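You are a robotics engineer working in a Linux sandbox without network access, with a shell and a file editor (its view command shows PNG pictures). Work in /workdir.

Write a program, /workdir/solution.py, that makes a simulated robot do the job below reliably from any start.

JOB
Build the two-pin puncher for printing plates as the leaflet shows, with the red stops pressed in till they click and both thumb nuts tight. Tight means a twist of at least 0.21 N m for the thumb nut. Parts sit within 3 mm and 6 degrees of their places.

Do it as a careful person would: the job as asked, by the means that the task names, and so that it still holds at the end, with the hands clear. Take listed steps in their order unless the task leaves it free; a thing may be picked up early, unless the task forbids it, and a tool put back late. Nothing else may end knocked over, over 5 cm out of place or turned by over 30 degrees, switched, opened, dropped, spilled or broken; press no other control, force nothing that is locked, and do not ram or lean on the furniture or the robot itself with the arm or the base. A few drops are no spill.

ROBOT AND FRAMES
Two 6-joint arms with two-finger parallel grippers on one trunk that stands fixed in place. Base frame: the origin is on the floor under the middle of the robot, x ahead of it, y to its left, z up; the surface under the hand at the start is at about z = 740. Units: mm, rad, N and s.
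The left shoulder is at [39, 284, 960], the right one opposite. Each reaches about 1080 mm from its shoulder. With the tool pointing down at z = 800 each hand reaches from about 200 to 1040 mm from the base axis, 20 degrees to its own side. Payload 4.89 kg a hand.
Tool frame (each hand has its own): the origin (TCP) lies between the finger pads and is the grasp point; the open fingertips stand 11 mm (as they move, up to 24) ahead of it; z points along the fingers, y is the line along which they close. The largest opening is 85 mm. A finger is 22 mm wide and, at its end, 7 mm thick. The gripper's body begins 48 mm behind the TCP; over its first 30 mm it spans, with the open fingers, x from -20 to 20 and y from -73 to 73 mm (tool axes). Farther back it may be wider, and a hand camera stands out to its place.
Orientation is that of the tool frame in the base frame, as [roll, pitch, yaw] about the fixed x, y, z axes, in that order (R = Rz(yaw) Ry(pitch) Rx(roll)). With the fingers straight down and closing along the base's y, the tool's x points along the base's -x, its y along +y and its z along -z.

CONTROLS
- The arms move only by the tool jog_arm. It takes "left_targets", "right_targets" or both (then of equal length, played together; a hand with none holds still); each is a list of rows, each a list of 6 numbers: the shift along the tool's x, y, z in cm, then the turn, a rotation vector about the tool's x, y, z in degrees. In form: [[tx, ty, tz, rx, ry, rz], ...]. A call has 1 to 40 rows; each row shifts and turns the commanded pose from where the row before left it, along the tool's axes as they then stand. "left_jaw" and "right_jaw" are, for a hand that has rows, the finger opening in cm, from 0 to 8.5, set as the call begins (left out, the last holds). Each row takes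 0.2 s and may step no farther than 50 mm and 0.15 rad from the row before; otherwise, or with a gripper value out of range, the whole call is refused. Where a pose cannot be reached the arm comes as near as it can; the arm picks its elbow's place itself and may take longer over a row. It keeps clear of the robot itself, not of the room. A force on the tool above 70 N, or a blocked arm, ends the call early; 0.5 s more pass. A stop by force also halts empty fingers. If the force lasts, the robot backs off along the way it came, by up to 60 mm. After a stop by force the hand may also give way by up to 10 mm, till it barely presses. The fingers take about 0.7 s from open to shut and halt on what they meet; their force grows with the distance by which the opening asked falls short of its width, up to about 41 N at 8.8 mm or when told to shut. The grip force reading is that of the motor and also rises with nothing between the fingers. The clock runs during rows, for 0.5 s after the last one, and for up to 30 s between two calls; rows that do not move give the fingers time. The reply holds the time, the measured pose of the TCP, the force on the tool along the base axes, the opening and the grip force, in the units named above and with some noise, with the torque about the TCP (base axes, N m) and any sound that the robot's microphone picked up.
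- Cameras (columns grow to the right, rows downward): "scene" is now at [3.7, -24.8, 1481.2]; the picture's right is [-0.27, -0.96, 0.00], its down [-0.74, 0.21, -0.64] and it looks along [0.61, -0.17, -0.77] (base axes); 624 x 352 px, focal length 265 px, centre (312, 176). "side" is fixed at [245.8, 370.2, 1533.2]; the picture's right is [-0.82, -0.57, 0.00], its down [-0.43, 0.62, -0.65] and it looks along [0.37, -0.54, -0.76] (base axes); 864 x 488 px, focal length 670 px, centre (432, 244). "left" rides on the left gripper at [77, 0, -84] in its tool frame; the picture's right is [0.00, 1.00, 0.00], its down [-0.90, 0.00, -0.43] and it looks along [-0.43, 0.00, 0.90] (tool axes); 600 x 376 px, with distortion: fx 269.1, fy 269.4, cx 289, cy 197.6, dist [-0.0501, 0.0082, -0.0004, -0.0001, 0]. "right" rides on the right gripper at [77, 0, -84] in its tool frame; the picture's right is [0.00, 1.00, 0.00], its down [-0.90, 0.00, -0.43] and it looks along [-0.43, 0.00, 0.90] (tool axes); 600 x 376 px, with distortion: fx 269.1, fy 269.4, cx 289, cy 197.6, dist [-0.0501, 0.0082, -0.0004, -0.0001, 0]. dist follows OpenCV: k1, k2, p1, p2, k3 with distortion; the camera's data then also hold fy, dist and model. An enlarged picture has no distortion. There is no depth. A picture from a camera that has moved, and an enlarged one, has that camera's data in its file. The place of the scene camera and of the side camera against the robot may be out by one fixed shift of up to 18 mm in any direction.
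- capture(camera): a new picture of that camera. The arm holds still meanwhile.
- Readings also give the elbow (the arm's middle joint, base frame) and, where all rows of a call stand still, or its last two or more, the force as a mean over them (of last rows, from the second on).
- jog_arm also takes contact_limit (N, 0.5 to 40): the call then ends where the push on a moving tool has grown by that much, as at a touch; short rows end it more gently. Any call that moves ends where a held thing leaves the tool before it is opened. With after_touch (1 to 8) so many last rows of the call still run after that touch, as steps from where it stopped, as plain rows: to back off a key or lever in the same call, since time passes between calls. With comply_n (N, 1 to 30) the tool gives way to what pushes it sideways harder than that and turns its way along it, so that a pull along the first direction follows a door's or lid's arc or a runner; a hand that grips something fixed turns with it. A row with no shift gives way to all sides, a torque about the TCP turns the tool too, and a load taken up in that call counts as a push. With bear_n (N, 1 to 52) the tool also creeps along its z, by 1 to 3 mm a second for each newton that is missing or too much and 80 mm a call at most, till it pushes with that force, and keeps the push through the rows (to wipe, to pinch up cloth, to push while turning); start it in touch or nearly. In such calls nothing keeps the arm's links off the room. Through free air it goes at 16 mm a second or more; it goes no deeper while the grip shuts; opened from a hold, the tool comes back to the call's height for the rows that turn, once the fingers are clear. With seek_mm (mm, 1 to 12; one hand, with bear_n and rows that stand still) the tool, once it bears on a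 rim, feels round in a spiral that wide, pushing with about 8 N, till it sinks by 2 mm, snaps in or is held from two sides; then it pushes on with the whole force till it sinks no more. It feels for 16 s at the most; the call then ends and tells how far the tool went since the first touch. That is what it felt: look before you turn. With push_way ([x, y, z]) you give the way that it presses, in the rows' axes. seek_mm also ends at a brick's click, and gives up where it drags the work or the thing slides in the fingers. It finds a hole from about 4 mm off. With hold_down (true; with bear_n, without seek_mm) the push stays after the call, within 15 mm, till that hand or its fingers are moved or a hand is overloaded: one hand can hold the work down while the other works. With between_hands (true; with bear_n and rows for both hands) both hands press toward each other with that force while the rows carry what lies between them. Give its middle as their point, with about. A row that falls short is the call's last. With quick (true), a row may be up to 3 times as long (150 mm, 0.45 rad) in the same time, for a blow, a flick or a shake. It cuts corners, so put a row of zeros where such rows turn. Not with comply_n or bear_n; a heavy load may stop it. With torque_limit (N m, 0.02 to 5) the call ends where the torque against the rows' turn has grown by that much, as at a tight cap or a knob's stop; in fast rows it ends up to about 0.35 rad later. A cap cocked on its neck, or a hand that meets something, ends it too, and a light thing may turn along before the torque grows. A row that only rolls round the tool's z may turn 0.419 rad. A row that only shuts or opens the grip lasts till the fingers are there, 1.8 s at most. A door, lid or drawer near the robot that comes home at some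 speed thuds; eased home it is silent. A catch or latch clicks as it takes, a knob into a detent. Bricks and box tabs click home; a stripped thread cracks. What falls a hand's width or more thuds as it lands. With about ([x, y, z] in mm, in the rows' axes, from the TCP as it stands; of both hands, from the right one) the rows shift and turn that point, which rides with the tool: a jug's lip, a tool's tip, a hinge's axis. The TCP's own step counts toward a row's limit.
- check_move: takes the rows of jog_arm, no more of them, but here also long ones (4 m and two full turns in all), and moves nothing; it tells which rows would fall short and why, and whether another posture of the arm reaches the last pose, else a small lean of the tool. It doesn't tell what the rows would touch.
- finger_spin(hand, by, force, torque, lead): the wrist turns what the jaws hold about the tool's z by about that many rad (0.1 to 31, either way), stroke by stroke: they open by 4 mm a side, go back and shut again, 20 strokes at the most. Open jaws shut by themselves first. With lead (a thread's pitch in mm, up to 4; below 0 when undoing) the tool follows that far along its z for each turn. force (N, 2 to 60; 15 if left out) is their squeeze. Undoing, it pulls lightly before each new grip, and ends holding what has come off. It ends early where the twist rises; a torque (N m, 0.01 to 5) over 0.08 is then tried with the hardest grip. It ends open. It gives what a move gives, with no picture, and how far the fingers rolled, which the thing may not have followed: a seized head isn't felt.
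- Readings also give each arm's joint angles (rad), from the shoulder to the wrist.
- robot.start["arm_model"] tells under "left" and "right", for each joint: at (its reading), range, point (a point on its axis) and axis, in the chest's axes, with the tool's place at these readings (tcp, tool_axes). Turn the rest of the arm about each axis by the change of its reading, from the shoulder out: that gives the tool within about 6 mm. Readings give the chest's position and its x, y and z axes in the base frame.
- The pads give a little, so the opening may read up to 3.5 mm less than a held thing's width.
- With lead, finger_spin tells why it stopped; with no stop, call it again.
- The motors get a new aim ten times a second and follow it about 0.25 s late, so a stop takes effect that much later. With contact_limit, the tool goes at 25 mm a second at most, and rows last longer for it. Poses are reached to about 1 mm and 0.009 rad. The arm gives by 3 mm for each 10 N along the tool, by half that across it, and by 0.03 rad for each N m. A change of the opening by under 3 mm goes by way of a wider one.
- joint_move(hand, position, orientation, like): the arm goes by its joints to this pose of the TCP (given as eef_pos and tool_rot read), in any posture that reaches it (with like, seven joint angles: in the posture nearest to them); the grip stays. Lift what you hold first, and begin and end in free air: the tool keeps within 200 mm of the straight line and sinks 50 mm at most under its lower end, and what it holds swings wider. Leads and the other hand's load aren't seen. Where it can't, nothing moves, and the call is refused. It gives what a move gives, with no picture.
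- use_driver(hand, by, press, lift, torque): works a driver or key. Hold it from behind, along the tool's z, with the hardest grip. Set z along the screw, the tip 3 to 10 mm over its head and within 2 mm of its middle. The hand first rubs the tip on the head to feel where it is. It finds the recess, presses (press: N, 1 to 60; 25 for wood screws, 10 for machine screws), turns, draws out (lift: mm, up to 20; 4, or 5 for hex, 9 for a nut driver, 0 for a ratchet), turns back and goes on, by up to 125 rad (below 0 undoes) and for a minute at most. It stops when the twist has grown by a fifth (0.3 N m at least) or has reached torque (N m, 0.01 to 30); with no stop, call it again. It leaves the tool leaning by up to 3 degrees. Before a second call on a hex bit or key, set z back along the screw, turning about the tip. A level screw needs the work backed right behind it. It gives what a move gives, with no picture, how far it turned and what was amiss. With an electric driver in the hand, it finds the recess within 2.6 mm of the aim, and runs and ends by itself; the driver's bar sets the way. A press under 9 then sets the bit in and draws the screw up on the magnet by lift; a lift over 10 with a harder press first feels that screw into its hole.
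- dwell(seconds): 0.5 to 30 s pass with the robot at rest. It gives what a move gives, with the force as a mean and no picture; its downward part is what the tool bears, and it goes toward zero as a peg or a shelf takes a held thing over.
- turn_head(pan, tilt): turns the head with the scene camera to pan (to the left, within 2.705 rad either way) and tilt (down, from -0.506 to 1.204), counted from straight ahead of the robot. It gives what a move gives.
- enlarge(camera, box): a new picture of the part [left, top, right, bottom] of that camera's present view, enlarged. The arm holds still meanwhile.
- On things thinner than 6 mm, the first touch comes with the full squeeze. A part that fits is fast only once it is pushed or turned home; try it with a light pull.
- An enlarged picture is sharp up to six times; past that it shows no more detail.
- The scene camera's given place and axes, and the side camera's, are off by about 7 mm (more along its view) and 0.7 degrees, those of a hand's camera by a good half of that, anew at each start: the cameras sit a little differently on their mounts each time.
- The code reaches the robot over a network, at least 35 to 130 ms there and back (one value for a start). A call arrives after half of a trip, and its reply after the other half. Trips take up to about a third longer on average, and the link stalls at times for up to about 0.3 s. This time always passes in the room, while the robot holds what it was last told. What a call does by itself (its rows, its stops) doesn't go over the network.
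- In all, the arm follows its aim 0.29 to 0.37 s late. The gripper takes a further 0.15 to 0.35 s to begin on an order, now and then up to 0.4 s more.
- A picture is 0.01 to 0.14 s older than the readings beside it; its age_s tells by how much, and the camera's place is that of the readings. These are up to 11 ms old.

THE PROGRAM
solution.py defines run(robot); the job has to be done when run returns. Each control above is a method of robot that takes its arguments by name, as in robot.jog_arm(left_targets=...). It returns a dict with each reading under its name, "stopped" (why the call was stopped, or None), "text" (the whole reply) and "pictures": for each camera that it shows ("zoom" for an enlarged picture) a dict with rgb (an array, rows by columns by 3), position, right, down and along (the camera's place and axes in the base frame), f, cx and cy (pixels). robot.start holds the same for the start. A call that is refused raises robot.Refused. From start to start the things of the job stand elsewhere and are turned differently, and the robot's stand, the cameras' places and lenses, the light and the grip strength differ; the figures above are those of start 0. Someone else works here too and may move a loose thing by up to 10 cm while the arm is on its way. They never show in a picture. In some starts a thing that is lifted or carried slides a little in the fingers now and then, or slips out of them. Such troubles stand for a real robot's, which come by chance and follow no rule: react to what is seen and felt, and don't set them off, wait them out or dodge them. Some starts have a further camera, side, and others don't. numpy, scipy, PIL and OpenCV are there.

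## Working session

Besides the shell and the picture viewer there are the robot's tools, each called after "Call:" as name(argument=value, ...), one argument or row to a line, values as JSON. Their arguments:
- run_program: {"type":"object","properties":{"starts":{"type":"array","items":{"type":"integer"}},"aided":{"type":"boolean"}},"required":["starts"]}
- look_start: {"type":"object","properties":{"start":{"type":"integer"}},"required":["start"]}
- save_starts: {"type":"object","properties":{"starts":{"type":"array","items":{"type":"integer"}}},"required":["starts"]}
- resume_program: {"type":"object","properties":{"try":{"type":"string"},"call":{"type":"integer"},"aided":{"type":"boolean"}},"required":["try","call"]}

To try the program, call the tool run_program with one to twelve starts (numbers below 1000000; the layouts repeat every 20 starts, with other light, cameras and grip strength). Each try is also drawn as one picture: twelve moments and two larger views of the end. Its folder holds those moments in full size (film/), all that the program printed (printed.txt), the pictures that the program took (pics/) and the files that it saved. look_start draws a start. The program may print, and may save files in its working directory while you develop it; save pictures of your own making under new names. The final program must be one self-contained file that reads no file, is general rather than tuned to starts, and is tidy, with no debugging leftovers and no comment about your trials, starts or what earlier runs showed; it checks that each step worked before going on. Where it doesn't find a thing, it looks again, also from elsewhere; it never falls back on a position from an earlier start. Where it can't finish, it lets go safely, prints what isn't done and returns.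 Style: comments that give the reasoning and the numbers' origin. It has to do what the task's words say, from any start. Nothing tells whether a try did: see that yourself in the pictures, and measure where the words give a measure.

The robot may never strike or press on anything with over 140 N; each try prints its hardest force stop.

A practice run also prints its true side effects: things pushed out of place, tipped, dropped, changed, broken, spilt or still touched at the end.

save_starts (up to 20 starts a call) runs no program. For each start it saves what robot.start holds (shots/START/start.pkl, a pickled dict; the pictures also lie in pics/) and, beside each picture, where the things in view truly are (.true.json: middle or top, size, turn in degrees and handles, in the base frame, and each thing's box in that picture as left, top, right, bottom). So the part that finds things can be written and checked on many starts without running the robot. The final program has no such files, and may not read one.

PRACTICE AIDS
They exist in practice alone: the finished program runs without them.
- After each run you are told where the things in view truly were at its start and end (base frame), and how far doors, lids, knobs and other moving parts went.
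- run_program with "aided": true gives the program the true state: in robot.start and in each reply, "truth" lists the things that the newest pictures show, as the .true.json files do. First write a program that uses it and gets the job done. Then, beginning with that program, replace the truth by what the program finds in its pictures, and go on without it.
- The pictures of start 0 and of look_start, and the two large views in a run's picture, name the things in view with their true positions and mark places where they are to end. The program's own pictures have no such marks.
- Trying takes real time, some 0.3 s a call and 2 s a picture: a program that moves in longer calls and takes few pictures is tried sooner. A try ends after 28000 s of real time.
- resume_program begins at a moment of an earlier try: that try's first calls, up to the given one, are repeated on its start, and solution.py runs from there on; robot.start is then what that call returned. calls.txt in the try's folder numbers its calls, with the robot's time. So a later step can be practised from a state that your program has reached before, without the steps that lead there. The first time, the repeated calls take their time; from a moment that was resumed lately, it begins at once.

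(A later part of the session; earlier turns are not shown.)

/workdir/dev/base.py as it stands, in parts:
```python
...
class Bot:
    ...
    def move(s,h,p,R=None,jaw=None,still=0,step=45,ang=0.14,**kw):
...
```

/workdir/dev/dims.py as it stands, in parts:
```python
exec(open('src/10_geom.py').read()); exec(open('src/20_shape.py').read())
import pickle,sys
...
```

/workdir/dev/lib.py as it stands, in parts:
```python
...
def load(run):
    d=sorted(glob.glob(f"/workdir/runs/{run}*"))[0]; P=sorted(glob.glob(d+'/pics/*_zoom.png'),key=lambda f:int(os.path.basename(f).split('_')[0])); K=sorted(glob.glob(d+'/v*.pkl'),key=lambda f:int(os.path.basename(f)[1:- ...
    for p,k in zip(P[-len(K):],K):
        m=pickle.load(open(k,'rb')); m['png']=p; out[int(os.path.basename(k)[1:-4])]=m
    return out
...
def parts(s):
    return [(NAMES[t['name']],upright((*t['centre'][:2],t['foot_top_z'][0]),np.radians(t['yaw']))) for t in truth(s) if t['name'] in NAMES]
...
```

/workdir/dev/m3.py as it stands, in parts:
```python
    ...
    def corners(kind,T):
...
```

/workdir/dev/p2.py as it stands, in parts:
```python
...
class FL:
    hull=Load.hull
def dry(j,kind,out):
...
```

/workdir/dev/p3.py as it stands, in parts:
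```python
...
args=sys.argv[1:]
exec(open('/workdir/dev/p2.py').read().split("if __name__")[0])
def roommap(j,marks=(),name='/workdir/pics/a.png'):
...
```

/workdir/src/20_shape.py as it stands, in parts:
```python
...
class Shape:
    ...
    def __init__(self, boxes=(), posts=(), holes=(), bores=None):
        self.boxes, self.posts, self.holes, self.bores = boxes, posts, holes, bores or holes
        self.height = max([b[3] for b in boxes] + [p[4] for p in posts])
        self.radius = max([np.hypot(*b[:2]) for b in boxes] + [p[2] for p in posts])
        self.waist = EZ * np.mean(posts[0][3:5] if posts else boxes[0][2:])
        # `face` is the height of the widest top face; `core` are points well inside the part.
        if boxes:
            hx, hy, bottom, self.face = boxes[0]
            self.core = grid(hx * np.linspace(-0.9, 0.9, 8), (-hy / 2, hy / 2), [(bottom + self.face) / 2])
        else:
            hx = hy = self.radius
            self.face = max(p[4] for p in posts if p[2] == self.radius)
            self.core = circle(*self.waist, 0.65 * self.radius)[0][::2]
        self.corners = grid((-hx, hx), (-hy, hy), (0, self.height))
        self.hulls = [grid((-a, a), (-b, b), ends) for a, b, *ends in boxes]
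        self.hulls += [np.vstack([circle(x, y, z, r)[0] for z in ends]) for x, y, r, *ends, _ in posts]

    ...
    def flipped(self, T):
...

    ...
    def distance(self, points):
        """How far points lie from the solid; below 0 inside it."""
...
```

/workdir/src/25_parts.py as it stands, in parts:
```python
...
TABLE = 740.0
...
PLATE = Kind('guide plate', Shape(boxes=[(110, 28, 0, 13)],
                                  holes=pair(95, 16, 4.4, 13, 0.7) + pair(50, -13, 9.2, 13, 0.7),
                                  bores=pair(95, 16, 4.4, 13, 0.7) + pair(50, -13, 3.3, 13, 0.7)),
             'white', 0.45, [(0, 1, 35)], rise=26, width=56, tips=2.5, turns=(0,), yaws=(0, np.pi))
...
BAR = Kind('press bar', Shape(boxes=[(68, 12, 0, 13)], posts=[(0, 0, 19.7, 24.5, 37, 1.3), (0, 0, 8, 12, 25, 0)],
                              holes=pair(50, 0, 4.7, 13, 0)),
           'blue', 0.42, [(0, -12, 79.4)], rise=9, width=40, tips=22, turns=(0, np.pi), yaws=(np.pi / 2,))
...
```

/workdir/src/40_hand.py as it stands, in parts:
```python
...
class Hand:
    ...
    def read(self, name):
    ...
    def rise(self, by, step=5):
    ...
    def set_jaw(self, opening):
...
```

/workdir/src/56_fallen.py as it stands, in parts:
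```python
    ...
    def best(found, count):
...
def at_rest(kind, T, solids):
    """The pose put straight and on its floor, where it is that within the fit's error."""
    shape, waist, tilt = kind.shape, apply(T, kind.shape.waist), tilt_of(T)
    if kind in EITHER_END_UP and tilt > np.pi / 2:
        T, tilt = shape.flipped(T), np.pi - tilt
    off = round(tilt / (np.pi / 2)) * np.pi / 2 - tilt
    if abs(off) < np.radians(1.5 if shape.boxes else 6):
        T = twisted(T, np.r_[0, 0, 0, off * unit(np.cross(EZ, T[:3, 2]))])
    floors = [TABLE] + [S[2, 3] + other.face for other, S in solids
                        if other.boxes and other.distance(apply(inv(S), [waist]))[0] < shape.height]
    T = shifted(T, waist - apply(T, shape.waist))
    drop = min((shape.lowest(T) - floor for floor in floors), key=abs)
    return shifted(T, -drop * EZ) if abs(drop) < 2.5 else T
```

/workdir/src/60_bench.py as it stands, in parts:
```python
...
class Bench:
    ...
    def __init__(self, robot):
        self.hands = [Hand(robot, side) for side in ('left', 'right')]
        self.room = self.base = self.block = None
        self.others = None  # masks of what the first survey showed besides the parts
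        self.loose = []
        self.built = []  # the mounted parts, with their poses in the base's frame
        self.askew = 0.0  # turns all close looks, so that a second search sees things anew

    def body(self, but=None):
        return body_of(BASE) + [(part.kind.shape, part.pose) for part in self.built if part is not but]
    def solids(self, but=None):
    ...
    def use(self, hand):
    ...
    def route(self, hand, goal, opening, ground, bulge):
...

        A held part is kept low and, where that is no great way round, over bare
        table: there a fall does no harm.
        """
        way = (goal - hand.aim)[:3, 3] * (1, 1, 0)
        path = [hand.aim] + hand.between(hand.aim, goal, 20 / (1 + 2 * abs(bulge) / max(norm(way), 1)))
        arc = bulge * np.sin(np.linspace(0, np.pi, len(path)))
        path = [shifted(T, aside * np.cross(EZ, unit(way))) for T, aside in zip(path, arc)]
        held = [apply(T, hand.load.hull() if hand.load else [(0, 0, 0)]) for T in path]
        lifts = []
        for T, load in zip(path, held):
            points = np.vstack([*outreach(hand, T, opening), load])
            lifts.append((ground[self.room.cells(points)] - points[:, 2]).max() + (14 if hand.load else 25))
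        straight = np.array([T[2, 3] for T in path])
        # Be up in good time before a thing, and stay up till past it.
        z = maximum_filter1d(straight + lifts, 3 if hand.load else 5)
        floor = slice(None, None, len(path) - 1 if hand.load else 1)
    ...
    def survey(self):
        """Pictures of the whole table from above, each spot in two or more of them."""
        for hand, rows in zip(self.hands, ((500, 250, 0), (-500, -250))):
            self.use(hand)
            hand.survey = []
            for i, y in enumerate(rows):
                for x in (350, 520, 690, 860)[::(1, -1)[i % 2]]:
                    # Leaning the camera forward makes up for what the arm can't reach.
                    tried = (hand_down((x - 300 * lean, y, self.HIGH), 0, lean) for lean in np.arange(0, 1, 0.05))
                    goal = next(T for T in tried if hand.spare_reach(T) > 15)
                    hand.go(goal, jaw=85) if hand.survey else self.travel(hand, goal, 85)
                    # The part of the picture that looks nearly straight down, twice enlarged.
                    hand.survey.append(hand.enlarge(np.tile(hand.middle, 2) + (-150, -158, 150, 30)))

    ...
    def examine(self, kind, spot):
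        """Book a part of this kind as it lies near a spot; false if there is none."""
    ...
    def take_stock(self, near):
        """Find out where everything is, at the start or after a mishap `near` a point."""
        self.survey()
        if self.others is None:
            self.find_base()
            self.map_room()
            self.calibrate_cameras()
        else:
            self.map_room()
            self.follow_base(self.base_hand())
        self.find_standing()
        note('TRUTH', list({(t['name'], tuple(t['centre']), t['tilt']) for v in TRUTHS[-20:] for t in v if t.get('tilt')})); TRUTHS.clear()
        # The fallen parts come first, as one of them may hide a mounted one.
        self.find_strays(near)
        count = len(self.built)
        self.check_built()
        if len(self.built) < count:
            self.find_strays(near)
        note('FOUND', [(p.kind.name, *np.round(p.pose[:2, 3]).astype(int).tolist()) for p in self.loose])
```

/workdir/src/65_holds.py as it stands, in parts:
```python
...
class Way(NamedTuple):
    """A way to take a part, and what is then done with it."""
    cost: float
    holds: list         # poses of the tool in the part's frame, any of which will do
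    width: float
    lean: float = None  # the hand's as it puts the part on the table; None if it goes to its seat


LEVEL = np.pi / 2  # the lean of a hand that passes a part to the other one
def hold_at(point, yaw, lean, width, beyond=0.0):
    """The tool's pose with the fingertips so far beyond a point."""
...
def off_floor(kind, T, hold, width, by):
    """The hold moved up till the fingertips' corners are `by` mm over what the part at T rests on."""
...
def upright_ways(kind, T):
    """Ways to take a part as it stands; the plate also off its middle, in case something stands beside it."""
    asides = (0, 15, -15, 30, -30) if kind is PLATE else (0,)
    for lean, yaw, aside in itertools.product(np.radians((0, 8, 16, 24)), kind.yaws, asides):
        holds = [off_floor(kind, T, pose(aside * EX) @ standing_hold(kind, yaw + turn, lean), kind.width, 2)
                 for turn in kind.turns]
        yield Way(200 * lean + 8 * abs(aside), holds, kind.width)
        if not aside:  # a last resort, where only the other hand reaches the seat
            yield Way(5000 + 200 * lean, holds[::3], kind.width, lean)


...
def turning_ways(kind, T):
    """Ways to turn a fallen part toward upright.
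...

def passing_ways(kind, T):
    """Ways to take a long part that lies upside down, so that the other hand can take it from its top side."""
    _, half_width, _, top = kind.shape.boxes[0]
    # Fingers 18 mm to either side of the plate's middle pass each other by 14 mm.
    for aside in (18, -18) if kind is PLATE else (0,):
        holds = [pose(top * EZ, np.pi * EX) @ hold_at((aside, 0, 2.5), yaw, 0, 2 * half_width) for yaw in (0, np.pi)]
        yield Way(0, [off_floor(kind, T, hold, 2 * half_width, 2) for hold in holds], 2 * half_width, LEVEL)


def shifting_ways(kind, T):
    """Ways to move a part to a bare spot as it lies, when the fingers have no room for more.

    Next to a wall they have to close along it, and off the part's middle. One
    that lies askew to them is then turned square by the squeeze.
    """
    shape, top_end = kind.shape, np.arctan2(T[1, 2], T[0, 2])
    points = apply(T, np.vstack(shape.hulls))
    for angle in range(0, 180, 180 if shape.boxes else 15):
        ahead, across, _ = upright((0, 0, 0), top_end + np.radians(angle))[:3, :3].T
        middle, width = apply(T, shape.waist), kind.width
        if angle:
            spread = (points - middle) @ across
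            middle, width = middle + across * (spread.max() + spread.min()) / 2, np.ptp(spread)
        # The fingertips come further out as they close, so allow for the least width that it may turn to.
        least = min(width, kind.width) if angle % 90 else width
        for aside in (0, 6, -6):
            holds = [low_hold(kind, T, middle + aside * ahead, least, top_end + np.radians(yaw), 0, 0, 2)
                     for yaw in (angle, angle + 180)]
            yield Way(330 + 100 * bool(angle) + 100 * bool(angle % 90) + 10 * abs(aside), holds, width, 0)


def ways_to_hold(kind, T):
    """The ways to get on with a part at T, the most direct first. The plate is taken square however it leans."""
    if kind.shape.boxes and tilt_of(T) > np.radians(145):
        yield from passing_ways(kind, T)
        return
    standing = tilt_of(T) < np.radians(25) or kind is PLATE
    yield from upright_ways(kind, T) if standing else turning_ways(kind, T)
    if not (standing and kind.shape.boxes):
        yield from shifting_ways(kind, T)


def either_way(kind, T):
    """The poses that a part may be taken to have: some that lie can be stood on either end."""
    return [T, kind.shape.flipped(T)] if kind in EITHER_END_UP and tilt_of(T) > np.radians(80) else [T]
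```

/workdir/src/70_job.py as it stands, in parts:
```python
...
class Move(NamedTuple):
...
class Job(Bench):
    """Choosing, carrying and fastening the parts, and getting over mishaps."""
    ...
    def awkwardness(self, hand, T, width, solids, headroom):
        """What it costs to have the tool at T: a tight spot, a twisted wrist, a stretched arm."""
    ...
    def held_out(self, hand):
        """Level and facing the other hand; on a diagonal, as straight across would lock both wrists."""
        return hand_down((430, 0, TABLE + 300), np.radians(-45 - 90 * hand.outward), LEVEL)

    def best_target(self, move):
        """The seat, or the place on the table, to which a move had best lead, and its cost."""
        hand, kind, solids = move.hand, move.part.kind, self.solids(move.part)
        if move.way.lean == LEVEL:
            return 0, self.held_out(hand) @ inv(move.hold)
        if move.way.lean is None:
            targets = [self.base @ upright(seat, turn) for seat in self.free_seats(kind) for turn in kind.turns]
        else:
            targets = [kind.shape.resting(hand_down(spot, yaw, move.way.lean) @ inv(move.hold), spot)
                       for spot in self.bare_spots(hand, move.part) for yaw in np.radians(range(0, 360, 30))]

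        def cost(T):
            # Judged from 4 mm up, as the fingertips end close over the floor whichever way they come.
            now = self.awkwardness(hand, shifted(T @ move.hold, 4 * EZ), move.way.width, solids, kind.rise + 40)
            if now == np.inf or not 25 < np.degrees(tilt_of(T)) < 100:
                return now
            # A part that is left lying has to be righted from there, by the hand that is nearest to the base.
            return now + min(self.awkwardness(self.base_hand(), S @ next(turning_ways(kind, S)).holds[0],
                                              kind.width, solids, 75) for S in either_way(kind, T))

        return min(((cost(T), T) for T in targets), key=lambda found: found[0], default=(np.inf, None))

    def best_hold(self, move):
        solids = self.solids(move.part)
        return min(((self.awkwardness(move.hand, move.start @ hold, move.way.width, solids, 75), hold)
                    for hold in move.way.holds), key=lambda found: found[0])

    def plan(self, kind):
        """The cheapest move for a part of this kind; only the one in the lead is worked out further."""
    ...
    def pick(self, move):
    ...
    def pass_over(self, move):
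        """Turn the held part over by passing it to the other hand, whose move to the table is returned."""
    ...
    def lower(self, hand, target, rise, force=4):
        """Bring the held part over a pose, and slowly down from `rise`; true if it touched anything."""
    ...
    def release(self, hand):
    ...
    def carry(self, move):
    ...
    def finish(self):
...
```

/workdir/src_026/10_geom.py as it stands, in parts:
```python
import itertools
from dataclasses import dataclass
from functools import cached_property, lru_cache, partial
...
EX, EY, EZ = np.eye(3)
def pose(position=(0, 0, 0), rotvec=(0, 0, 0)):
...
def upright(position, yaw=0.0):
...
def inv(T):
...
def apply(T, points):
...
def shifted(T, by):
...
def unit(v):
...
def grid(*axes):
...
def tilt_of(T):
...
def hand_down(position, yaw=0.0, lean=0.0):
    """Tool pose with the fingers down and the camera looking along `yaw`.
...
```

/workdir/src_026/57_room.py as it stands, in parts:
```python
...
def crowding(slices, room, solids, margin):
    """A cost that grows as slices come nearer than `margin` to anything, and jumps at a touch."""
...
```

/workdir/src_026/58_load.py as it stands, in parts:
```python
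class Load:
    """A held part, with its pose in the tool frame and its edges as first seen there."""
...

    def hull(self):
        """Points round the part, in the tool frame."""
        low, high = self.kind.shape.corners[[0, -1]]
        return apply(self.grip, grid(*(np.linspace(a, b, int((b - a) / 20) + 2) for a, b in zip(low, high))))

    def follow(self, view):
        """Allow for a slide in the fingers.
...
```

```bash
cd /workdir; python3 - <<'E'
def sub(p,a,b):
    s=open(p).read(); assert s.count(a)==1,(p,a,s.count(a)); open(p,'w').write(s.replace(a,b))
p='src/70_job.py'
sub(p,"hand_down((430, 0, TABLE + 300), np.radians(-45 - 90 * hand.outward), LEVEL)","hand_down((500, 30, TABLE + 300), np.pi / 4, -hand.outward * LEVEL)")
sub(p,'''        if move.way.lean is None:
            targets = [self''','''        if move.way.dragged:
            return self.best_drag(move, solids)
        if move.way.lean is None:
            targets = [self''')
sub(p,'''    def best_hold(self, move):''','''    def best_drag(self, move, solids):
        """A place a little to one side, where a long part is clear and the fingers have room at its middle."""
        shape, middle = move.part.kind.shape, shifted(move.hold, -move.hold[0, 3] * EX)
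        targets = [shifted(move.start, by * unit(np.cross(EZ, move.start[:3, 0]))) for by in (20, -20, 35, -35)]
        return min(((self.awkwardness(move.hand, T @ middle, move.way.width, solids, 75)
                     + crowding(apply(T, shape.skin)[None], self.room, solids, 10), T) for T in targets),
                   key=lambda found: found[0])

    def best_hold(self, move):''')
p='src/20_shape.py'
sub(p,'''        self.hulls = [grid''','''        self.skin = grid(*(np.linspace(a, b, int((b - a) / 20) + 2) for a, b in self.corners[[0, -1]].T))
        self.hulls = [grid''')
p='src/58_load.py'
sub(p,'''    def hull(self):
        """Points round the part, in the tool frame."""
        low, high = self.kind.shape.corners[[0, -1]]
        return apply(self.grip, grid(*(np.linspace(a, b, int((b - a) / 20) + 2) for a, b in zip(low, high))))

''','')
sub('src/60_bench.py',"held = [apply(T, hand.load.hull() if hand.load else [(0, 0, 0)]) for T in path]",
"held = [apply(T @ hand.load.grip, hand.load.kind.shape.skin) if hand.load else T[None, :3, 3] for T in path]")
sub('dev/p2.py',"    hull=Load.hull","    pass")
p='src/65_holds.py'
sub(p,'''None if it goes to its seat
''','''None if it goes to its seat
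    dragged: bool = False
''')
sub(p,"asides = (0, 15, -15, 30, -30) if kind is PLATE else (0,)","asides = (0, 10, -10, 20, -20) if kind is PLATE else (0,)  # at 35 mm it sags in a weak grip")
s=open(p).read()
a=s.index('def passing_ways'); b=s.index('def shifting_ways')
s=s[:a]+'''def across(kind, T, aside, cost, lean, dragged=False):
    """The way to take a long part across its width, so far from its middle, from whichever face is up."""
    _, half_width, _, top = kind.shape.boxes[0]
    face = np.eye(4) if T[2, 2] > 0 else pose(top * EZ, np.pi * EX)
    holds = [face @ hold_at((aside, 0, 2.5), yaw, 0, 2 * half_width) for yaw in (0, np.pi)]
    return Way(cost, [off_floor(kind, T, hold, 2 * half_width, 2) for hold in holds], 2 * half_width, lean, dragged)


'''+s[b:]
a=s.index('def ways_to_hold'); b=s.index('def either_way')
s=s[:a]+'''def ways_to_hold(kind, T):
    """The ways to get on with a part at T, the most direct first. The plate is taken square however it leans."""
    standing = tilt_of(T) < np.radians(25) or kind is PLATE
    if kind.shape.boxes and tilt_of(T) > np.radians(145):
        # Upside down, it is passed to the other hand. On the plate, their fingers then clear each other by 14 mm.
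        yield from (across(kind, T, aside, 0, LEVEL) for aside in ((18, -18) if kind is PLATE else (0,)))
    else:
        yield from upright_ways(kind, T) if standing else turning_ways(kind, T)
    if kind is PLATE:
        # Where it lies too close to something, it is first dragged clear by an end.
        yield from (across(kind, T, aside, 400 + abs(aside), 0, True) for aside in (45, -45, 70, -70, 95, -95))
    elif not (standing and kind is BAR):
        yield from shifting_ways(kind, T)


'''+s[b:]
s=s.replace("ahead, across, _ =","ahead, sideways, _ =").replace("(points - middle) @ across","(points - middle) @ sideways").replace("middle + across * (","middle + sideways * (")
open(p,'w').write(s)
E
cat > dev/m11.py <<'E'


# ---- hand-over and drag test (dev only)
import os
def run(robot):
    job = Job(robot)
    job.take_stock(job.last_spot)
    s = int(os.getcwd().split('start')[-1])
    def get(kind): return next(p for p in job.loose if p.kind is kind)
    def show(kind):
        p = get(kind); print(kind.name, 'now', np.round(p.pose[:3, 3]), round(np.degrees(tilt_of(p.pose))))
    def force(kind, way, hands):
        p = get(kind)
        ms = [Move(h, p, p.pose, way) for h in hands]
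        m = min(ms, key=lambda m: job.best_hold(m)[0]); m = m._replace(hold=job.best_hold(m)[1])
        job.use(m.hand)
        return m._replace(target=job.best_target(m)[1])
    def test_plate():
        p = get(PLATE)
        job.carry(force(PLATE, across(PLATE, p.pose, 18, 0, LEVEL), job.hands))
    global standing_hold
    real = standing_hold
    try:
        # flip by a hand-over that takes it from below
        for kind in (PLATE, BAR):
            way = across(PLATE, get(PLATE).pose, 18, 0, LEVEL) if kind is PLATE else Way(0, [real(BAR, y) for y in (0, np.pi)], 40, LEVEL)
            m = force(kind, way, job.hands)
            standing_hold = lambda k, yaw, lean=0: pose(13 * EZ, np.pi * EX) @ hold_at((0, 0, 2.5), yaw, 0, 2 * k.shape.boxes[0][1])
            if kind is BAR:
                job.pick(m); job.pick = lambda m: None
                m.part.kind = BAR._replace(width=24); m.hand.load.kind = BAR
                m2 = job.pass_over(m); job.lower(m2.hand, m2.target, 0); job.release(m2.hand); del job.pick
                job.examine(BAR, apply(m2.target, BAR.shape.waist))
            else:
                job.carry(m)
            standing_hold = real
            show(kind)
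            if kind is PLATE:
                # put it down 5 mm beside the base
                m = force(PLATE, across(PLATE, get(PLATE).pose, 0, 0, 0), job.hands)
                cands = [job.base @ upright((x, y * 95, 0), t) @ PLATE.shape.flipped(np.eye(4)) for x in (70, -70) for y in (1, -1) for t in (0, np.pi)]
                T = min(cands, key=lambda T: job.awkwardness(m.hand, T @ m.hold, 48, job.solids(m.part), 60) + crowding(apply(T, PLATE.shape.skin)[None], job.room, job.solids(m.part), 15))
                job.pick(m); job.lower(m.hand, T, 0); m.hand.load = None
                toward = -np.sign(apply(inv(job.base), T[:3, 3])[1]) * job.base[:3, 1]
                m.hand.set_jaw(62); m.hand.rise(20); m.hand.set_jaw(70)
                job.examine(PLATE, apply(T, PLATE.shape.waist)); show(PLATE)
                m = force(PLATE, across(PLATE, get(PLATE).pose, np.sign(apply(inv(get(PLATE).pose), job.base[:3, 3])[0]) * -90, 0, 0, True), [m.hand])
                job.carry(m._replace(target=shifted(m.start, 13 * toward))); show(PLATE); job.detours = 0
            for _ in range(3):
                if tilt_of(get(kind).pose) > 1:
                    job.carry(job.plan(kind)); show(kind)
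            job.detours = 0
    except job.mishaps as m:
        print('mishap', m)
    job.finish()
E
./build.sh dev/m11.py; python3 dev/p2.py 17 8
```

```text
17 31 True dier8 12:34/40 diel16 18:31/75 stopl54 18:61/66 stopl57 18:47/57 spacr10 10:40/75 spacl30 25:52/75 platr958 14:42/75 nutr0 15:62/75 F144 nutr0 11:62/75 F144 sprir11 8:76/76 sprir11 11:62/69 pinl7 12:76/81 pinl6 29:14/81 barr7 32:14/102
8 22 True dier6 7:34/34 dier7 6:34/40 stopl56 15:65/75 stopl52 19:52/75 spacl5 8:62/75 spacl5 15:66/75 platl52 10:75/75 nutl0 13:62/75 F145 nutr5 9:58/75 F145 sprir11 12:20/69 sprir16 9:62/69 pinl7 8:71/81 pinl2 11:62/81 barr6 28:14/102
```

Call:
run_program(
  starts=[8,10],
  aided=true,
)

```text
start 8: the program ran to its end; ended at 315 s after 138 calls; force stops 0; side effects: none; picture: runs/029_start8/film.png
truly, at the start (base frame, mm): punch base middle [720.0, 60.0, 770.0], turned -90.0 degrees; guide plate middle [869.0, 9.0, 746.0], turned -89.0 degrees; punch die middle [628.0, 27.0, 750.0], turned 117.0 degrees; spacer middle [695.0, 256.0, 747.0], turned -157.0 degrees; die spring middle [806.0, 5.0, 752.0], turned -161.0 degrees; punch pin middle [809.0, 71.0, 766.0], turned 97.0 degrees; punch die middle [612.0, 70.0, 750.0], turned -143.0 degrees; spacer middle [847.0, 194.0, 747.0], turned -15.0 degrees; die spring middle [512.0, -36.0, 752.0], turned -20.0 degrees; punch pin middle [801.0, 166.0, 766.0], turned 139.0 degrees; press bar middle [841.0, -222.0, 760.0], turned 120.0 degrees; back stop middle [831.0, 367.0, 780.0], turned 118.0 degrees; thumb nut middle [757.0, -179.0, 747.0], turned 172.0 degrees; back stop middle [849.0, 332.0, 780.0], turned 118.0 degrees; thumb nut middle [590.0, -21.0, 747.0], turned 55.0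 degrees; brown box lid flap middle [570.0, -449.0, 741.0], turned to 0.0 degrees (shut 90.0, open 0.0)
truly, at the end (base frame, mm): punch base middle [720.0, 60.0, 770.0], turned -90.0 degrees; guide plate middle [844.0, 127.0, 757.0], turned -93.0 degrees; punch die middle [628.0, 27.0, 750.0], turned 117.0 degrees; spacer middle [695.0, 256.0, 747.0], turned -157.0 degrees; die spring middle [806.0, 5.0, 752.0], turned -161.0 degrees; punch pin middle [801.0, 76.0, 747.0], turned 108.0 degrees; punch die middle [612.0, 70.0, 750.0], turned -143.0 degrees; spacer middle [856.0, 194.0, 748.0], turned -15.0 degrees; die spring middle [512.0, -36.0, 752.0], turned -20.0 degrees; punch pin middle [798.0, 175.0, 748.0], turned -101.0 degrees; press bar middle [841.0, -222.0, 760.0], turned 120.0 degrees; back stop middle [831.0, 367.0, 780.0], turned 118.0 degrees; thumb nut middle [757.0, -179.0, 747.0], turned 172.0 degrees; back stop middle [850.0, 332.0, 780.0], turned 118.0 degrees; thumb nut middle [590.0, -21.0, 747.0], turned 55.0 degrees; brown box left back ear middle [451.0, -654.0, 741.0], turned to 0.0 degrees (shut 90.0, open 0.0)
truly, parts that move: brown box lid flap turns from 90 (shut) to 0 (open) degrees: 0 at the start, 0 to 0 on the way, 0 at the end; brown box left back ear turns from 90 (shut) to 0 (open) degrees: 0 at the start, 0 to 0 on the way, 0 at the end; brown box left lid wing turns from 90 (shut) to 0 (open) degrees: 0 at the start, 0 to 0 on the way, 0 at the end; brown box lid turns from 90 (shut) to 0 (open) degrees: 0 at the start, 0 to 0 on the way, 0 at the end; brown box right lid wing turns from 90 (shut) to 0 (open) degrees: 0 at the start, 0 to 0 on the way, 0 at the end
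guide plate now [ 599. -200.  753.] 180
mishap the left hand touches something on its way down
Not done: mount a die, mount a die, mount a red stop, mount a red stop, mount a spacer, mount a spacer, mount a guide plate, mount a thumb nut, mount a thumb nut, mount a spring, mount a spring, mount a pin, mount a pin, mount a press bar

start 10: the program ran to its end; ended at 300 s after 135 calls; force stops 0; side effects: none; picture: runs/029_start10/film.png
truly, at the start (base frame, mm): punch base middle [570.0, -90.0, 770.0], turned -90.0 degrees; guide plate middle [722.0, -125.0, 746.0], turned -84.0 degrees; punch die middle [445.0, -192.0, 750.0], turned 142.0 degrees; spacer middle [411.0, 70.0, 747.0], turned -47.0 degrees; die spring middle [442.0, -129.0, 752.0], turned 129.0 degrees; punch pin middle [760.0, 239.0, 766.0], turned -26.0 degrees; punch die middle [503.0, 67.0, 750.0], turned 152.0 degrees; spacer middle [651.0, -84.0, 747.0], turned 0.0 degrees; die spring middle [561.0, -338.0, 752.0], turned 3.0 degrees; punch pin middle [788.0, -100.0, 766.0], turned -20.0 degrees; press bar middle [639.0, -474.0, 760.0], turned -33.0 degrees; back stop middle [707.0, 147.0, 780.0], turned 76.0 degrees; thumb nut middle [464.0, -37.0, 747.0], turned 171.0 degrees; back stop middle [698.0, 108.0, 780.0], turned 76.0 degrees; thumb nut middle [378.0, -179.0, 747.0], turned 110.0 degrees; pin block middle [693.0, 89.0, 759.0], turned -104.0 degrees
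truly, at the end (base frame, mm): punch base middle [570.0, -90.0, 770.0], turned -90.0 degrees; guide plate middle [666.0, -160.0, 756.0], turned 89.0 degrees; punch die middle [445.0, -192.0, 750.0], turned 142.0 degrees; spacer middle [411.0, 70.0, 747.0], turned -47.0 degrees; die spring middle [442.0, -129.0, 752.0], turned 129.0 degrees; punch pin middle [760.0, 239.0, 766.0], turned -26.0 degrees; punch die middle [503.0, 67.0, 750.0], turned 152.0 degrees; spacer middle [654.0, -82.0, 748.0], turned -1.0 degrees; die spring middle [561.0, -338.0, 752.0], turned 3.0 degrees; punch pin middle [788.0, -100.0, 766.0], turned -20.0 degrees; press bar middle [639.0, -474.0, 760.0], turned -33.0 degrees; back stop middle [707.0, 147.0, 780.0], turned 76.0 degrees; thumb nut middle [464.0, -37.0, 747.0], turned 171.0 degrees; back stop middle [698.0, 108.0, 780.0], turned 76.0 degrees; thumb nut middle [378.0, -179.0, 747.0], turned 110.0 degrees; knurled knob middle [553.0, 715.0, 849.0], turned -90.0 degrees
truly, parts that move: brown box left lid wing turns from 90 (shut) to 0 (open) degrees: 0 at the start, 0 to 0 on the way, 0 at the end; brown box lid flap turns from 90 (shut) to 0 (open) degrees: 0 at the start, 0 to 0 on the way, 0 at the end
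guide plate now [ 400. -360.  753.] 180
mishap the right hand touches something on its way down
Not done: mount a die, mount a die, mount a red stop, mount a red stop, mount a spacer, mount a spacer, mount a guide plate, mount a thumb nut, mount a thumb nut, mount a spring, mount a spring, mount a pin, mount a pin, mount a press bar
```

```bash
cd /workdir; cat > dev/t4.py <<'E'
exec(open('/workdir/dev/lib.py').read())
for s in range(20):
    P=parts(s); B=[T for n,T in P if n=='base'][0]; best=[]
    for x in (70,-70):
        for y in (1,-1):
            T=B@upright((x,y*95,0))
            best.append((round(min(PLATE.shape.distance(apply(inv(T),[S[:3,3]]))[0]-(70 if n=='bar' else 50 if n=='stop' else 0) for n,S in P if n not in('base','plate'))),x,y,np.round(T[:2,3]).tolist()))
    print(s,max(best))
E
python3 dev/t4.py; grep -A45 'GRIP' runs/029_start8/trace.txt | grep -v ' pic$' | head -32 | cut -c1-190
```

```text
0 (87, -70, 1, [440.0, -54.0])
1 (53, -70, -1, [495.0, -182.0])
2 (55, 70, -1, [380.0, -18.0])
3 (6, 70, 1, [715.0, -110.0])
4 (164, 70, 1, [357.0, -511.0])
5 (151, 70, -1, [432.0, 217.0])
6 (32, -70, 1, [765.0, 80.0])
7 (132, 70, 1, [502.0, 34.0])
8 (0, 70, 1, [815.0, -10.0])
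9 (50, 70, 1, [715.0, -210.0])
10 (2, 70, -1, [475.0, -160.0])
11 (0, 70, 1, [715.0, -160.0])
12 (84, 70, 1, [715.0, -160.0])
13 (81, 70, -1, [519.0, -246.0])
14 (190, -70, -1, [423.0, -380.0])
15 (44, -70, -1, [700.0, -56.0])
16 (138, -70, 1, [330.0, -115.0])
17 (75, -70, -1, [564.0, -62.0])
18 (60, 70, 1, [449.0, -262.0])
19 (149, -70, -1, [349.0, -80.0])
GRIP [0.19 0.15 0.  ] [-18.26  -0.04  22.06] 0.88
  #73 t158 r jog 6r -> [868.3  -8.5 773.3] e[-0.6  0.4 -1. ] w55.8 g25 F[-0. -0. -4.] 
  route 231 [84, 84, 84, 90, 120, 125, 129, 142, 146, 146, 146, 167, 197, 227, 257, 287, 317, 347, 377, 407, 425, 442, 459, 459]
  #74 t169 r jog 40r -> [ 500.    30.  1130.3] e[ 0.   0.  -0.5] w55.8 g25 F[ 0. -0. -4.] 
  #75 t171 r jog 7r -> [ 500.5   29.3 1040.3] e[ 0.5 -0.7  0.3] w55.8 g25 F[-1.  0. -4.] 
INHAND [-0.2   0.05  0.  ] [0. 0.] 0.86
  route 31 
  #77 t176 l jog 18r jaw=8.5 -> [ 564.9   95.4 1077.8] e[0.1 1.3 0.9] w85.3 g0 F[-1.  0. -1.] 
  #78 t181 l jog 22r limit=4 -> [ 522.8   50.2 1076.7] e[ 0.2 -1.2  0.1] w85.3 g0 F[-1.  0. -0.] 
  #79 t184 l jog 6r jaw=0 -> [ 522.7   50.5 1076.6] e[ 0.1 -0.9 -0. ] w55.8 g24 F[-2.  3.  0.] 
  #81 t187 r jog 6r jaw=8.5 -> [ 500.7   30.  1040.5] e[0.5 0.3 0.4] w85.5 g0 F[-0. -0.  0.] 
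  #82 t189 r jog 10r -> [ 458.5  -12.6 1039.5] e[ 0.7  0.1 -0.6] w85.5 g0 F[ 1. -0.  0.] 
  route 50 
  #83 t196 r jog 28r jaw=8.5 -> [ 340.8 -640.4 1071.8] e[ 0.8 -0.4 -3.2] w85.5 g0 F[-1.  1. -0.] 
  route 98 [337, 307, 277, 247, 217, 187, 157, 152, 148, 144, 139, 127, 127, 127, 108, 91, 83, 74, 65, 55, 46]
  #84 t205 l jog 31r -> [ 583.  -193.7  773.8] e[-1.1 -2.1  0.1] w55.8 g25 F[ 0.  0. -1.] 
INHAND [ 0.    0.01 -0.06] [ 0. -0.] 0.97
  #86 t206 l jog 4r -> [ 584.1 -192.3  768.3] e[ 0.  -0.7 -0.4] w55.8 g25 F[0. 0. 2.] 
  #87 t208 l jog 5r -> [ 584.  -192.3  767.1] e[-0.1 -0.7  0.4] w55.8 g24 F[ 0. -1.  0.] 
  #88 t210 l jog 6r -> [ 584.1 -191.2  764.8] e[0.  0.4 0.1] w55.8 g24 F[-0.  1.  0.] 
  #89 t212 l jog 10r limit=4 -> [ 584.4 -191.4  761.5] e[0.3 0.2 4.8] w55.8 g24 F[-0.  2.  1.] stopped in row 9 (left hand): TOUCH
  #90 t216 l jog 6r jaw=6.58 -> [ 584.  -191.   760.4] e[-0.1  0.6 -0.8] w65.7 g0 F[ 0.  0. -1.] 
  #91 t218 l jog 8r -> [ 584.  -190.8  781.3] e[-0.1  0.8 -0.2] w66.1 g0 F[ 0.  0. -1.] 
  route 62 
  #92 t225 l jog 27r jaw=8.5 -> [ 340.3  641.1 1072. ] e[ 0.3  1.1 -3. ] w85.4 g0 F[ 0. -0.  1.] 
  route 37 
  #93 t230 r jog 18r jaw=8.5 -> [ 617.7 -171.   939.9] e[-0.3  0.9 -1.2] w85.5 g0 F[ 0.  0. -1.] 
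  route 14 
  #95 t234 r jog 16r jaw=8.5 -> [ 610.2 -266.9  931.3] e[-0.1  0.4 -0.2] w85.5 g0 F[ 1. -0.  1.] 
EXAMINE guide plate [ 600.  -200.   746.5] (array([ 599. , -199.8,  746.5]), 180) [(766, np.float64(0.98), np.float32(0.97), 179)]
  route 33 
  #97 t268 r jog 16r jaw=8.5 -> [ 340.6 -639.3 1073.5] e[ 0.6  0.7 -1.5] w85.5 g0 F[ 0. -0. -0.] 
```

Call:
run_program(
  starts=[13,12],
  aided=true,
)

```text
start 13: the program ran to its end; ended at 816 s after 324 calls; force stops 0; side effects: none; picture: runs/030_start13/film.png
truly, at the start (base frame, mm): punch base middle [628.0, -201.0, 770.0], turned -104.0 degrees; guide plate middle [770.0, 65.0, 746.0], turned -103.0 degrees; punch die middle [499.0, 43.0, 750.0], turned 100.0 degrees; spacer middle [608.0, 112.0, 747.0], turned 104.0 degrees; die spring middle [430.0, -52.0, 752.0], turned 43.0 degrees; punch pin middle [881.0, 284.0, 766.0], turned 20.0 degrees; punch die middle [584.0, 308.0, 750.0], turned 141.0 degrees; spacer middle [481.0, 209.0, 747.0], turned 92.0 degrees; die spring middle [642.0, 2.0, 752.0], turned 99.0 degrees; punch pin middle [654.0, 275.0, 766.0], turned 34.0 degrees; press bar middle [787.0, -223.0, 760.0], turned -77.0 degrees; back stop middle [788.0, 348.0, 780.0], turned 93.0 degrees; thumb nut middle [418.0, -198.0, 747.0], turned -123.0 degrees; back stop middle [790.0, 308.0, 780.0], turned 93.0 degrees; thumb nut middle [570.0, -15.0, 747.0], turned 170.0 degrees; pin block middle [791.0, 288.0, 759.0], turned -87.0 degrees
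truly, at the end (base frame, mm): punch base middle [628.0, -201.0, 770.0], turned -104.0 degrees; guide plate middle [401.0, 480.0, 746.0], turned 30.0 degrees; punch die middle [499.0, 43.0, 750.0], turned 100.0 degrees; spacer middle [608.0, 112.0, 747.0], turned 104.0 degrees; die spring middle [430.0, -52.0, 752.0], turned 43.0 degrees; punch pin middle [881.0, 284.0, 766.0], turned 20.0 degrees; punch die middle [584.0, 308.0, 750.0], turned 141.0 degrees; spacer middle [481.0, 209.0, 747.0], turned 92.0 degrees; die spring middle [642.0, 2.0, 752.0], turned 99.0 degrees; punch pin middle [654.0, 275.0, 766.0], turned 34.0 degrees; press bar middle [801.0, -280.0, 760.0], turned 0.0 degrees; back stop middle [788.0, 348.0, 780.0], turned 93.0 degrees; thumb nut middle [418.0, -198.0, 747.0], turned -123.0 degrees; back stop middle [790.0, 308.0, 780.0], turned 93.0 degrees; thumb nut middle [570.0, -15.0, 747.0], turned 170.0 degrees; brown box left back ear middle [351.0, -654.0, 741.0], turned to 0.0 degrees (shut 90.0, open 0.0)
truly, parts that move: brown box left back ear turns from 90 (shut) to 0 (open) degrees: 0 at the start, 0 to 0 on the way, 0 at the end; brown box left lid wing turns from 90 (shut) to 0 (open) degrees: 0 at the start, 0 to 0 on the way, 0 at the end; brown box lid turns from 90 (shut) to 0 (open) degrees: 0 at the start, 0 to 0 on the way, 0 at the end; brown box lid flap turns from 90 (shut) to 0 (open) degrees: 0 at the start, 0 to 0 on the way, 0 at the end
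guide plate now [400. 479. 753.] 180
guide plate now [ 519. -247.  753.] 180
guide plate now [ 532. -250.  753.] 180
guide plate now [ 498. -241.  753.] 180
guide plate now [402. 480. 740.] 0
press bar now [400.  40. 781.] 180
press bar now [ 800. -281.  740.] 0
Not done: mount a die, mount a die, mount a red stop, mount a red stop, mount a spacer, mount a spacer, mount a guide plate, mount a thumb nut, mount a thumb nut, mount a spring, mount a spring, mount a pin, mount a pin, mount a press bar

start 12: the program ran to its end; ended at 788 s after 322 calls; force stops 0; side effects: none; picture: runs/030_start12/film.png
truly, at the start (base frame, mm): punch base middle [620.0, -90.0, 770.0], turned -90.0 degrees; guide plate middle [741.0, -140.0, 746.0], turned -81.0 degrees; punch die middle [416.0, 63.0, 750.0], turned -142.0 degrees; spacer middle [629.0, 213.0, 747.0], turned 69.0 degrees; die spring middle [425.0, -343.0, 752.0], turned 56.0 degrees; punch pin middle [571.0, 197.0, 766.0], turned -137.0 degrees; punch die middle [507.0, -172.0, 750.0], turned 45.0 degrees; spacer middle [519.0, -41.0, 747.0], turned 87.0 degrees; die spring middle [524.0, -122.0, 752.0], turned 176.0 degrees; punch pin middle [645.0, 145.0, 766.0], turned -36.0 degrees; press bar middle [715.0, -424.0, 760.0], turned -139.0 degrees; back stop middle [715.0, 208.0, 780.0], turned 119.0 degrees; thumb nut middle [544.0, -250.0, 747.0], turned -88.0 degrees; back stop middle [735.0, 173.0, 780.0], turned 119.0 degrees; thumb nut middle [585.0, -365.0, 747.0], turned -104.0 degrees; red roller middle [680.0, 310.0, 767.0], turned 0.0 degrees
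truly, at the end (base frame, mm): punch base middle [620.0, -90.0, 770.0], turned -90.0 degrees; guide plate middle [440.0, 481.0, 746.0], turned 30.0 degrees; punch die middle [416.0, 63.0, 750.0], turned -142.0 degrees; spacer middle [629.0, 213.0, 747.0], turned 69.0 degrees; die spring middle [425.0, -343.0, 752.0], turned 56.0 degrees; punch pin middle [571.0, 197.0, 766.0], turned -137.0 degrees; punch die middle [507.0, -172.0, 750.0], turned 45.0 degrees; spacer middle [519.0, -41.0, 747.0], turned 87.0 degrees; die spring middle [524.0, -122.0, 752.0], turned 176.0 degrees; punch pin middle [645.0, 145.0, 766.0], turned -36.0 degrees; press bar middle [401.0, -79.0, 760.0], turned -150.0 degrees; back stop middle [715.0, 208.0, 780.0], turned 119.0 degrees; thumb nut middle [544.0, -250.0, 747.0], turned -88.0 degrees; back stop middle [735.0, 173.0, 780.0], turned 119.0 degrees; thumb nut middle [585.0, -365.0, 747.0], turned -104.0 degrees; brown box left lid wing middle [362.0, -695.0, 741.0], turned to 0.0 degrees (shut 90.0, open 0.0)
truly, parts that move: brown box left lid wing turns from 90 (shut) to 0 (open) degrees: 0 at the start, 0 to 0 on the way, 0 at the end; brown box lid flap turns from 90 (shut) to 0 (open) degrees: 0 at the start, 0 to 0 on the way, 0 at the end
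guide plate now [440. 481. 753.] 180
guide plate now [715. -19. 756.] 178
guide plate now [702. -20. 755.] 178
guide plate now [722. -20. 755.] 178
guide plate now [440. 480. 740.] 0
press bar now [400. 240. 780.] 180
press bar now [400. -79. 741.] 2
Not done: mount a die, mount a die, mount a red stop, mount a red stop, mount a spacer, mount a spacer, mount a guide plate, mount a thumb nut, mount a thumb nut, mount a spring, mount a spring, mount a pin, mount a pin, mount a press bar
```

```bash
cd /workdir; python3 - <<'E'
def sub(p,a,b):
    s=open(p).read(); assert s.count(a)==1,(p,a,s.count(a)); open(p,'w').write(s.replace(a,b))
sub('src/10_geom.py','import itertools\n','''"""Build the two-pin puncher in the leaflet's order.

The holes leave under 0.5 mm of play, while the cameras are stated only to a few
mm and the arms scatter by 1 mm. So the program goes from coarse to fine:

1. Both hand cameras survey the table. The parts are found by colour and size,
   and whatever else is seen goes into a map of what to keep clear of.
2. Close views of the base tell how each camera truly sits on its hand.
3. Each part is located by its edges just before it is gripped and again in the
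   fingers, carried low, and lowered into its seat by touch.
4. Each step is checked: a part by its depth and by a picture, a stop by its
   click, a nut by its twist and its height.
5. After any mishap the table is surveyed anew. A part that was moved or has
   fallen is found, righted if need be, and taken up again.
"""
import itertools
''')
sub('src/56_fallen.py',"    if abs(off) < np.radians(1.5 if shape.boxes else 6):","    # The lowest prop, a nut, tilts the plate by 3.6 degrees.\n    if abs(off) < np.radians(3 if shape.boxes else 6):")
p='src/60_bench.py'
sub(p,'''sees things anew
''','''sees things anew
        self.aside = 0.0  # shifts the survey likewise, till one has shown the base
''')
sub(p,'''        for hand, rows in zip(self.hands, ((500, 250, 0), (-500, -250))):
''','''        if self.others is None:
            self.aside = 150 * self.askew
        for hand, rows in zip(self.hands, ((500, 250, 0), (-500, -250))):
''')
sub(p,'''                    tried = (hand_down((x - 300 * lean, y, self.HIGH), 0, lean) for lean in np.arange(0, 1, 0.05))
''','''                    tried = (hand_down((x - 300 * lean, y + self.aside, self.HIGH), 0, lean)
                             for lean in np.arange(0, 1, 0.05))
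''')
E
./build.sh
```

```text
(no output)
```

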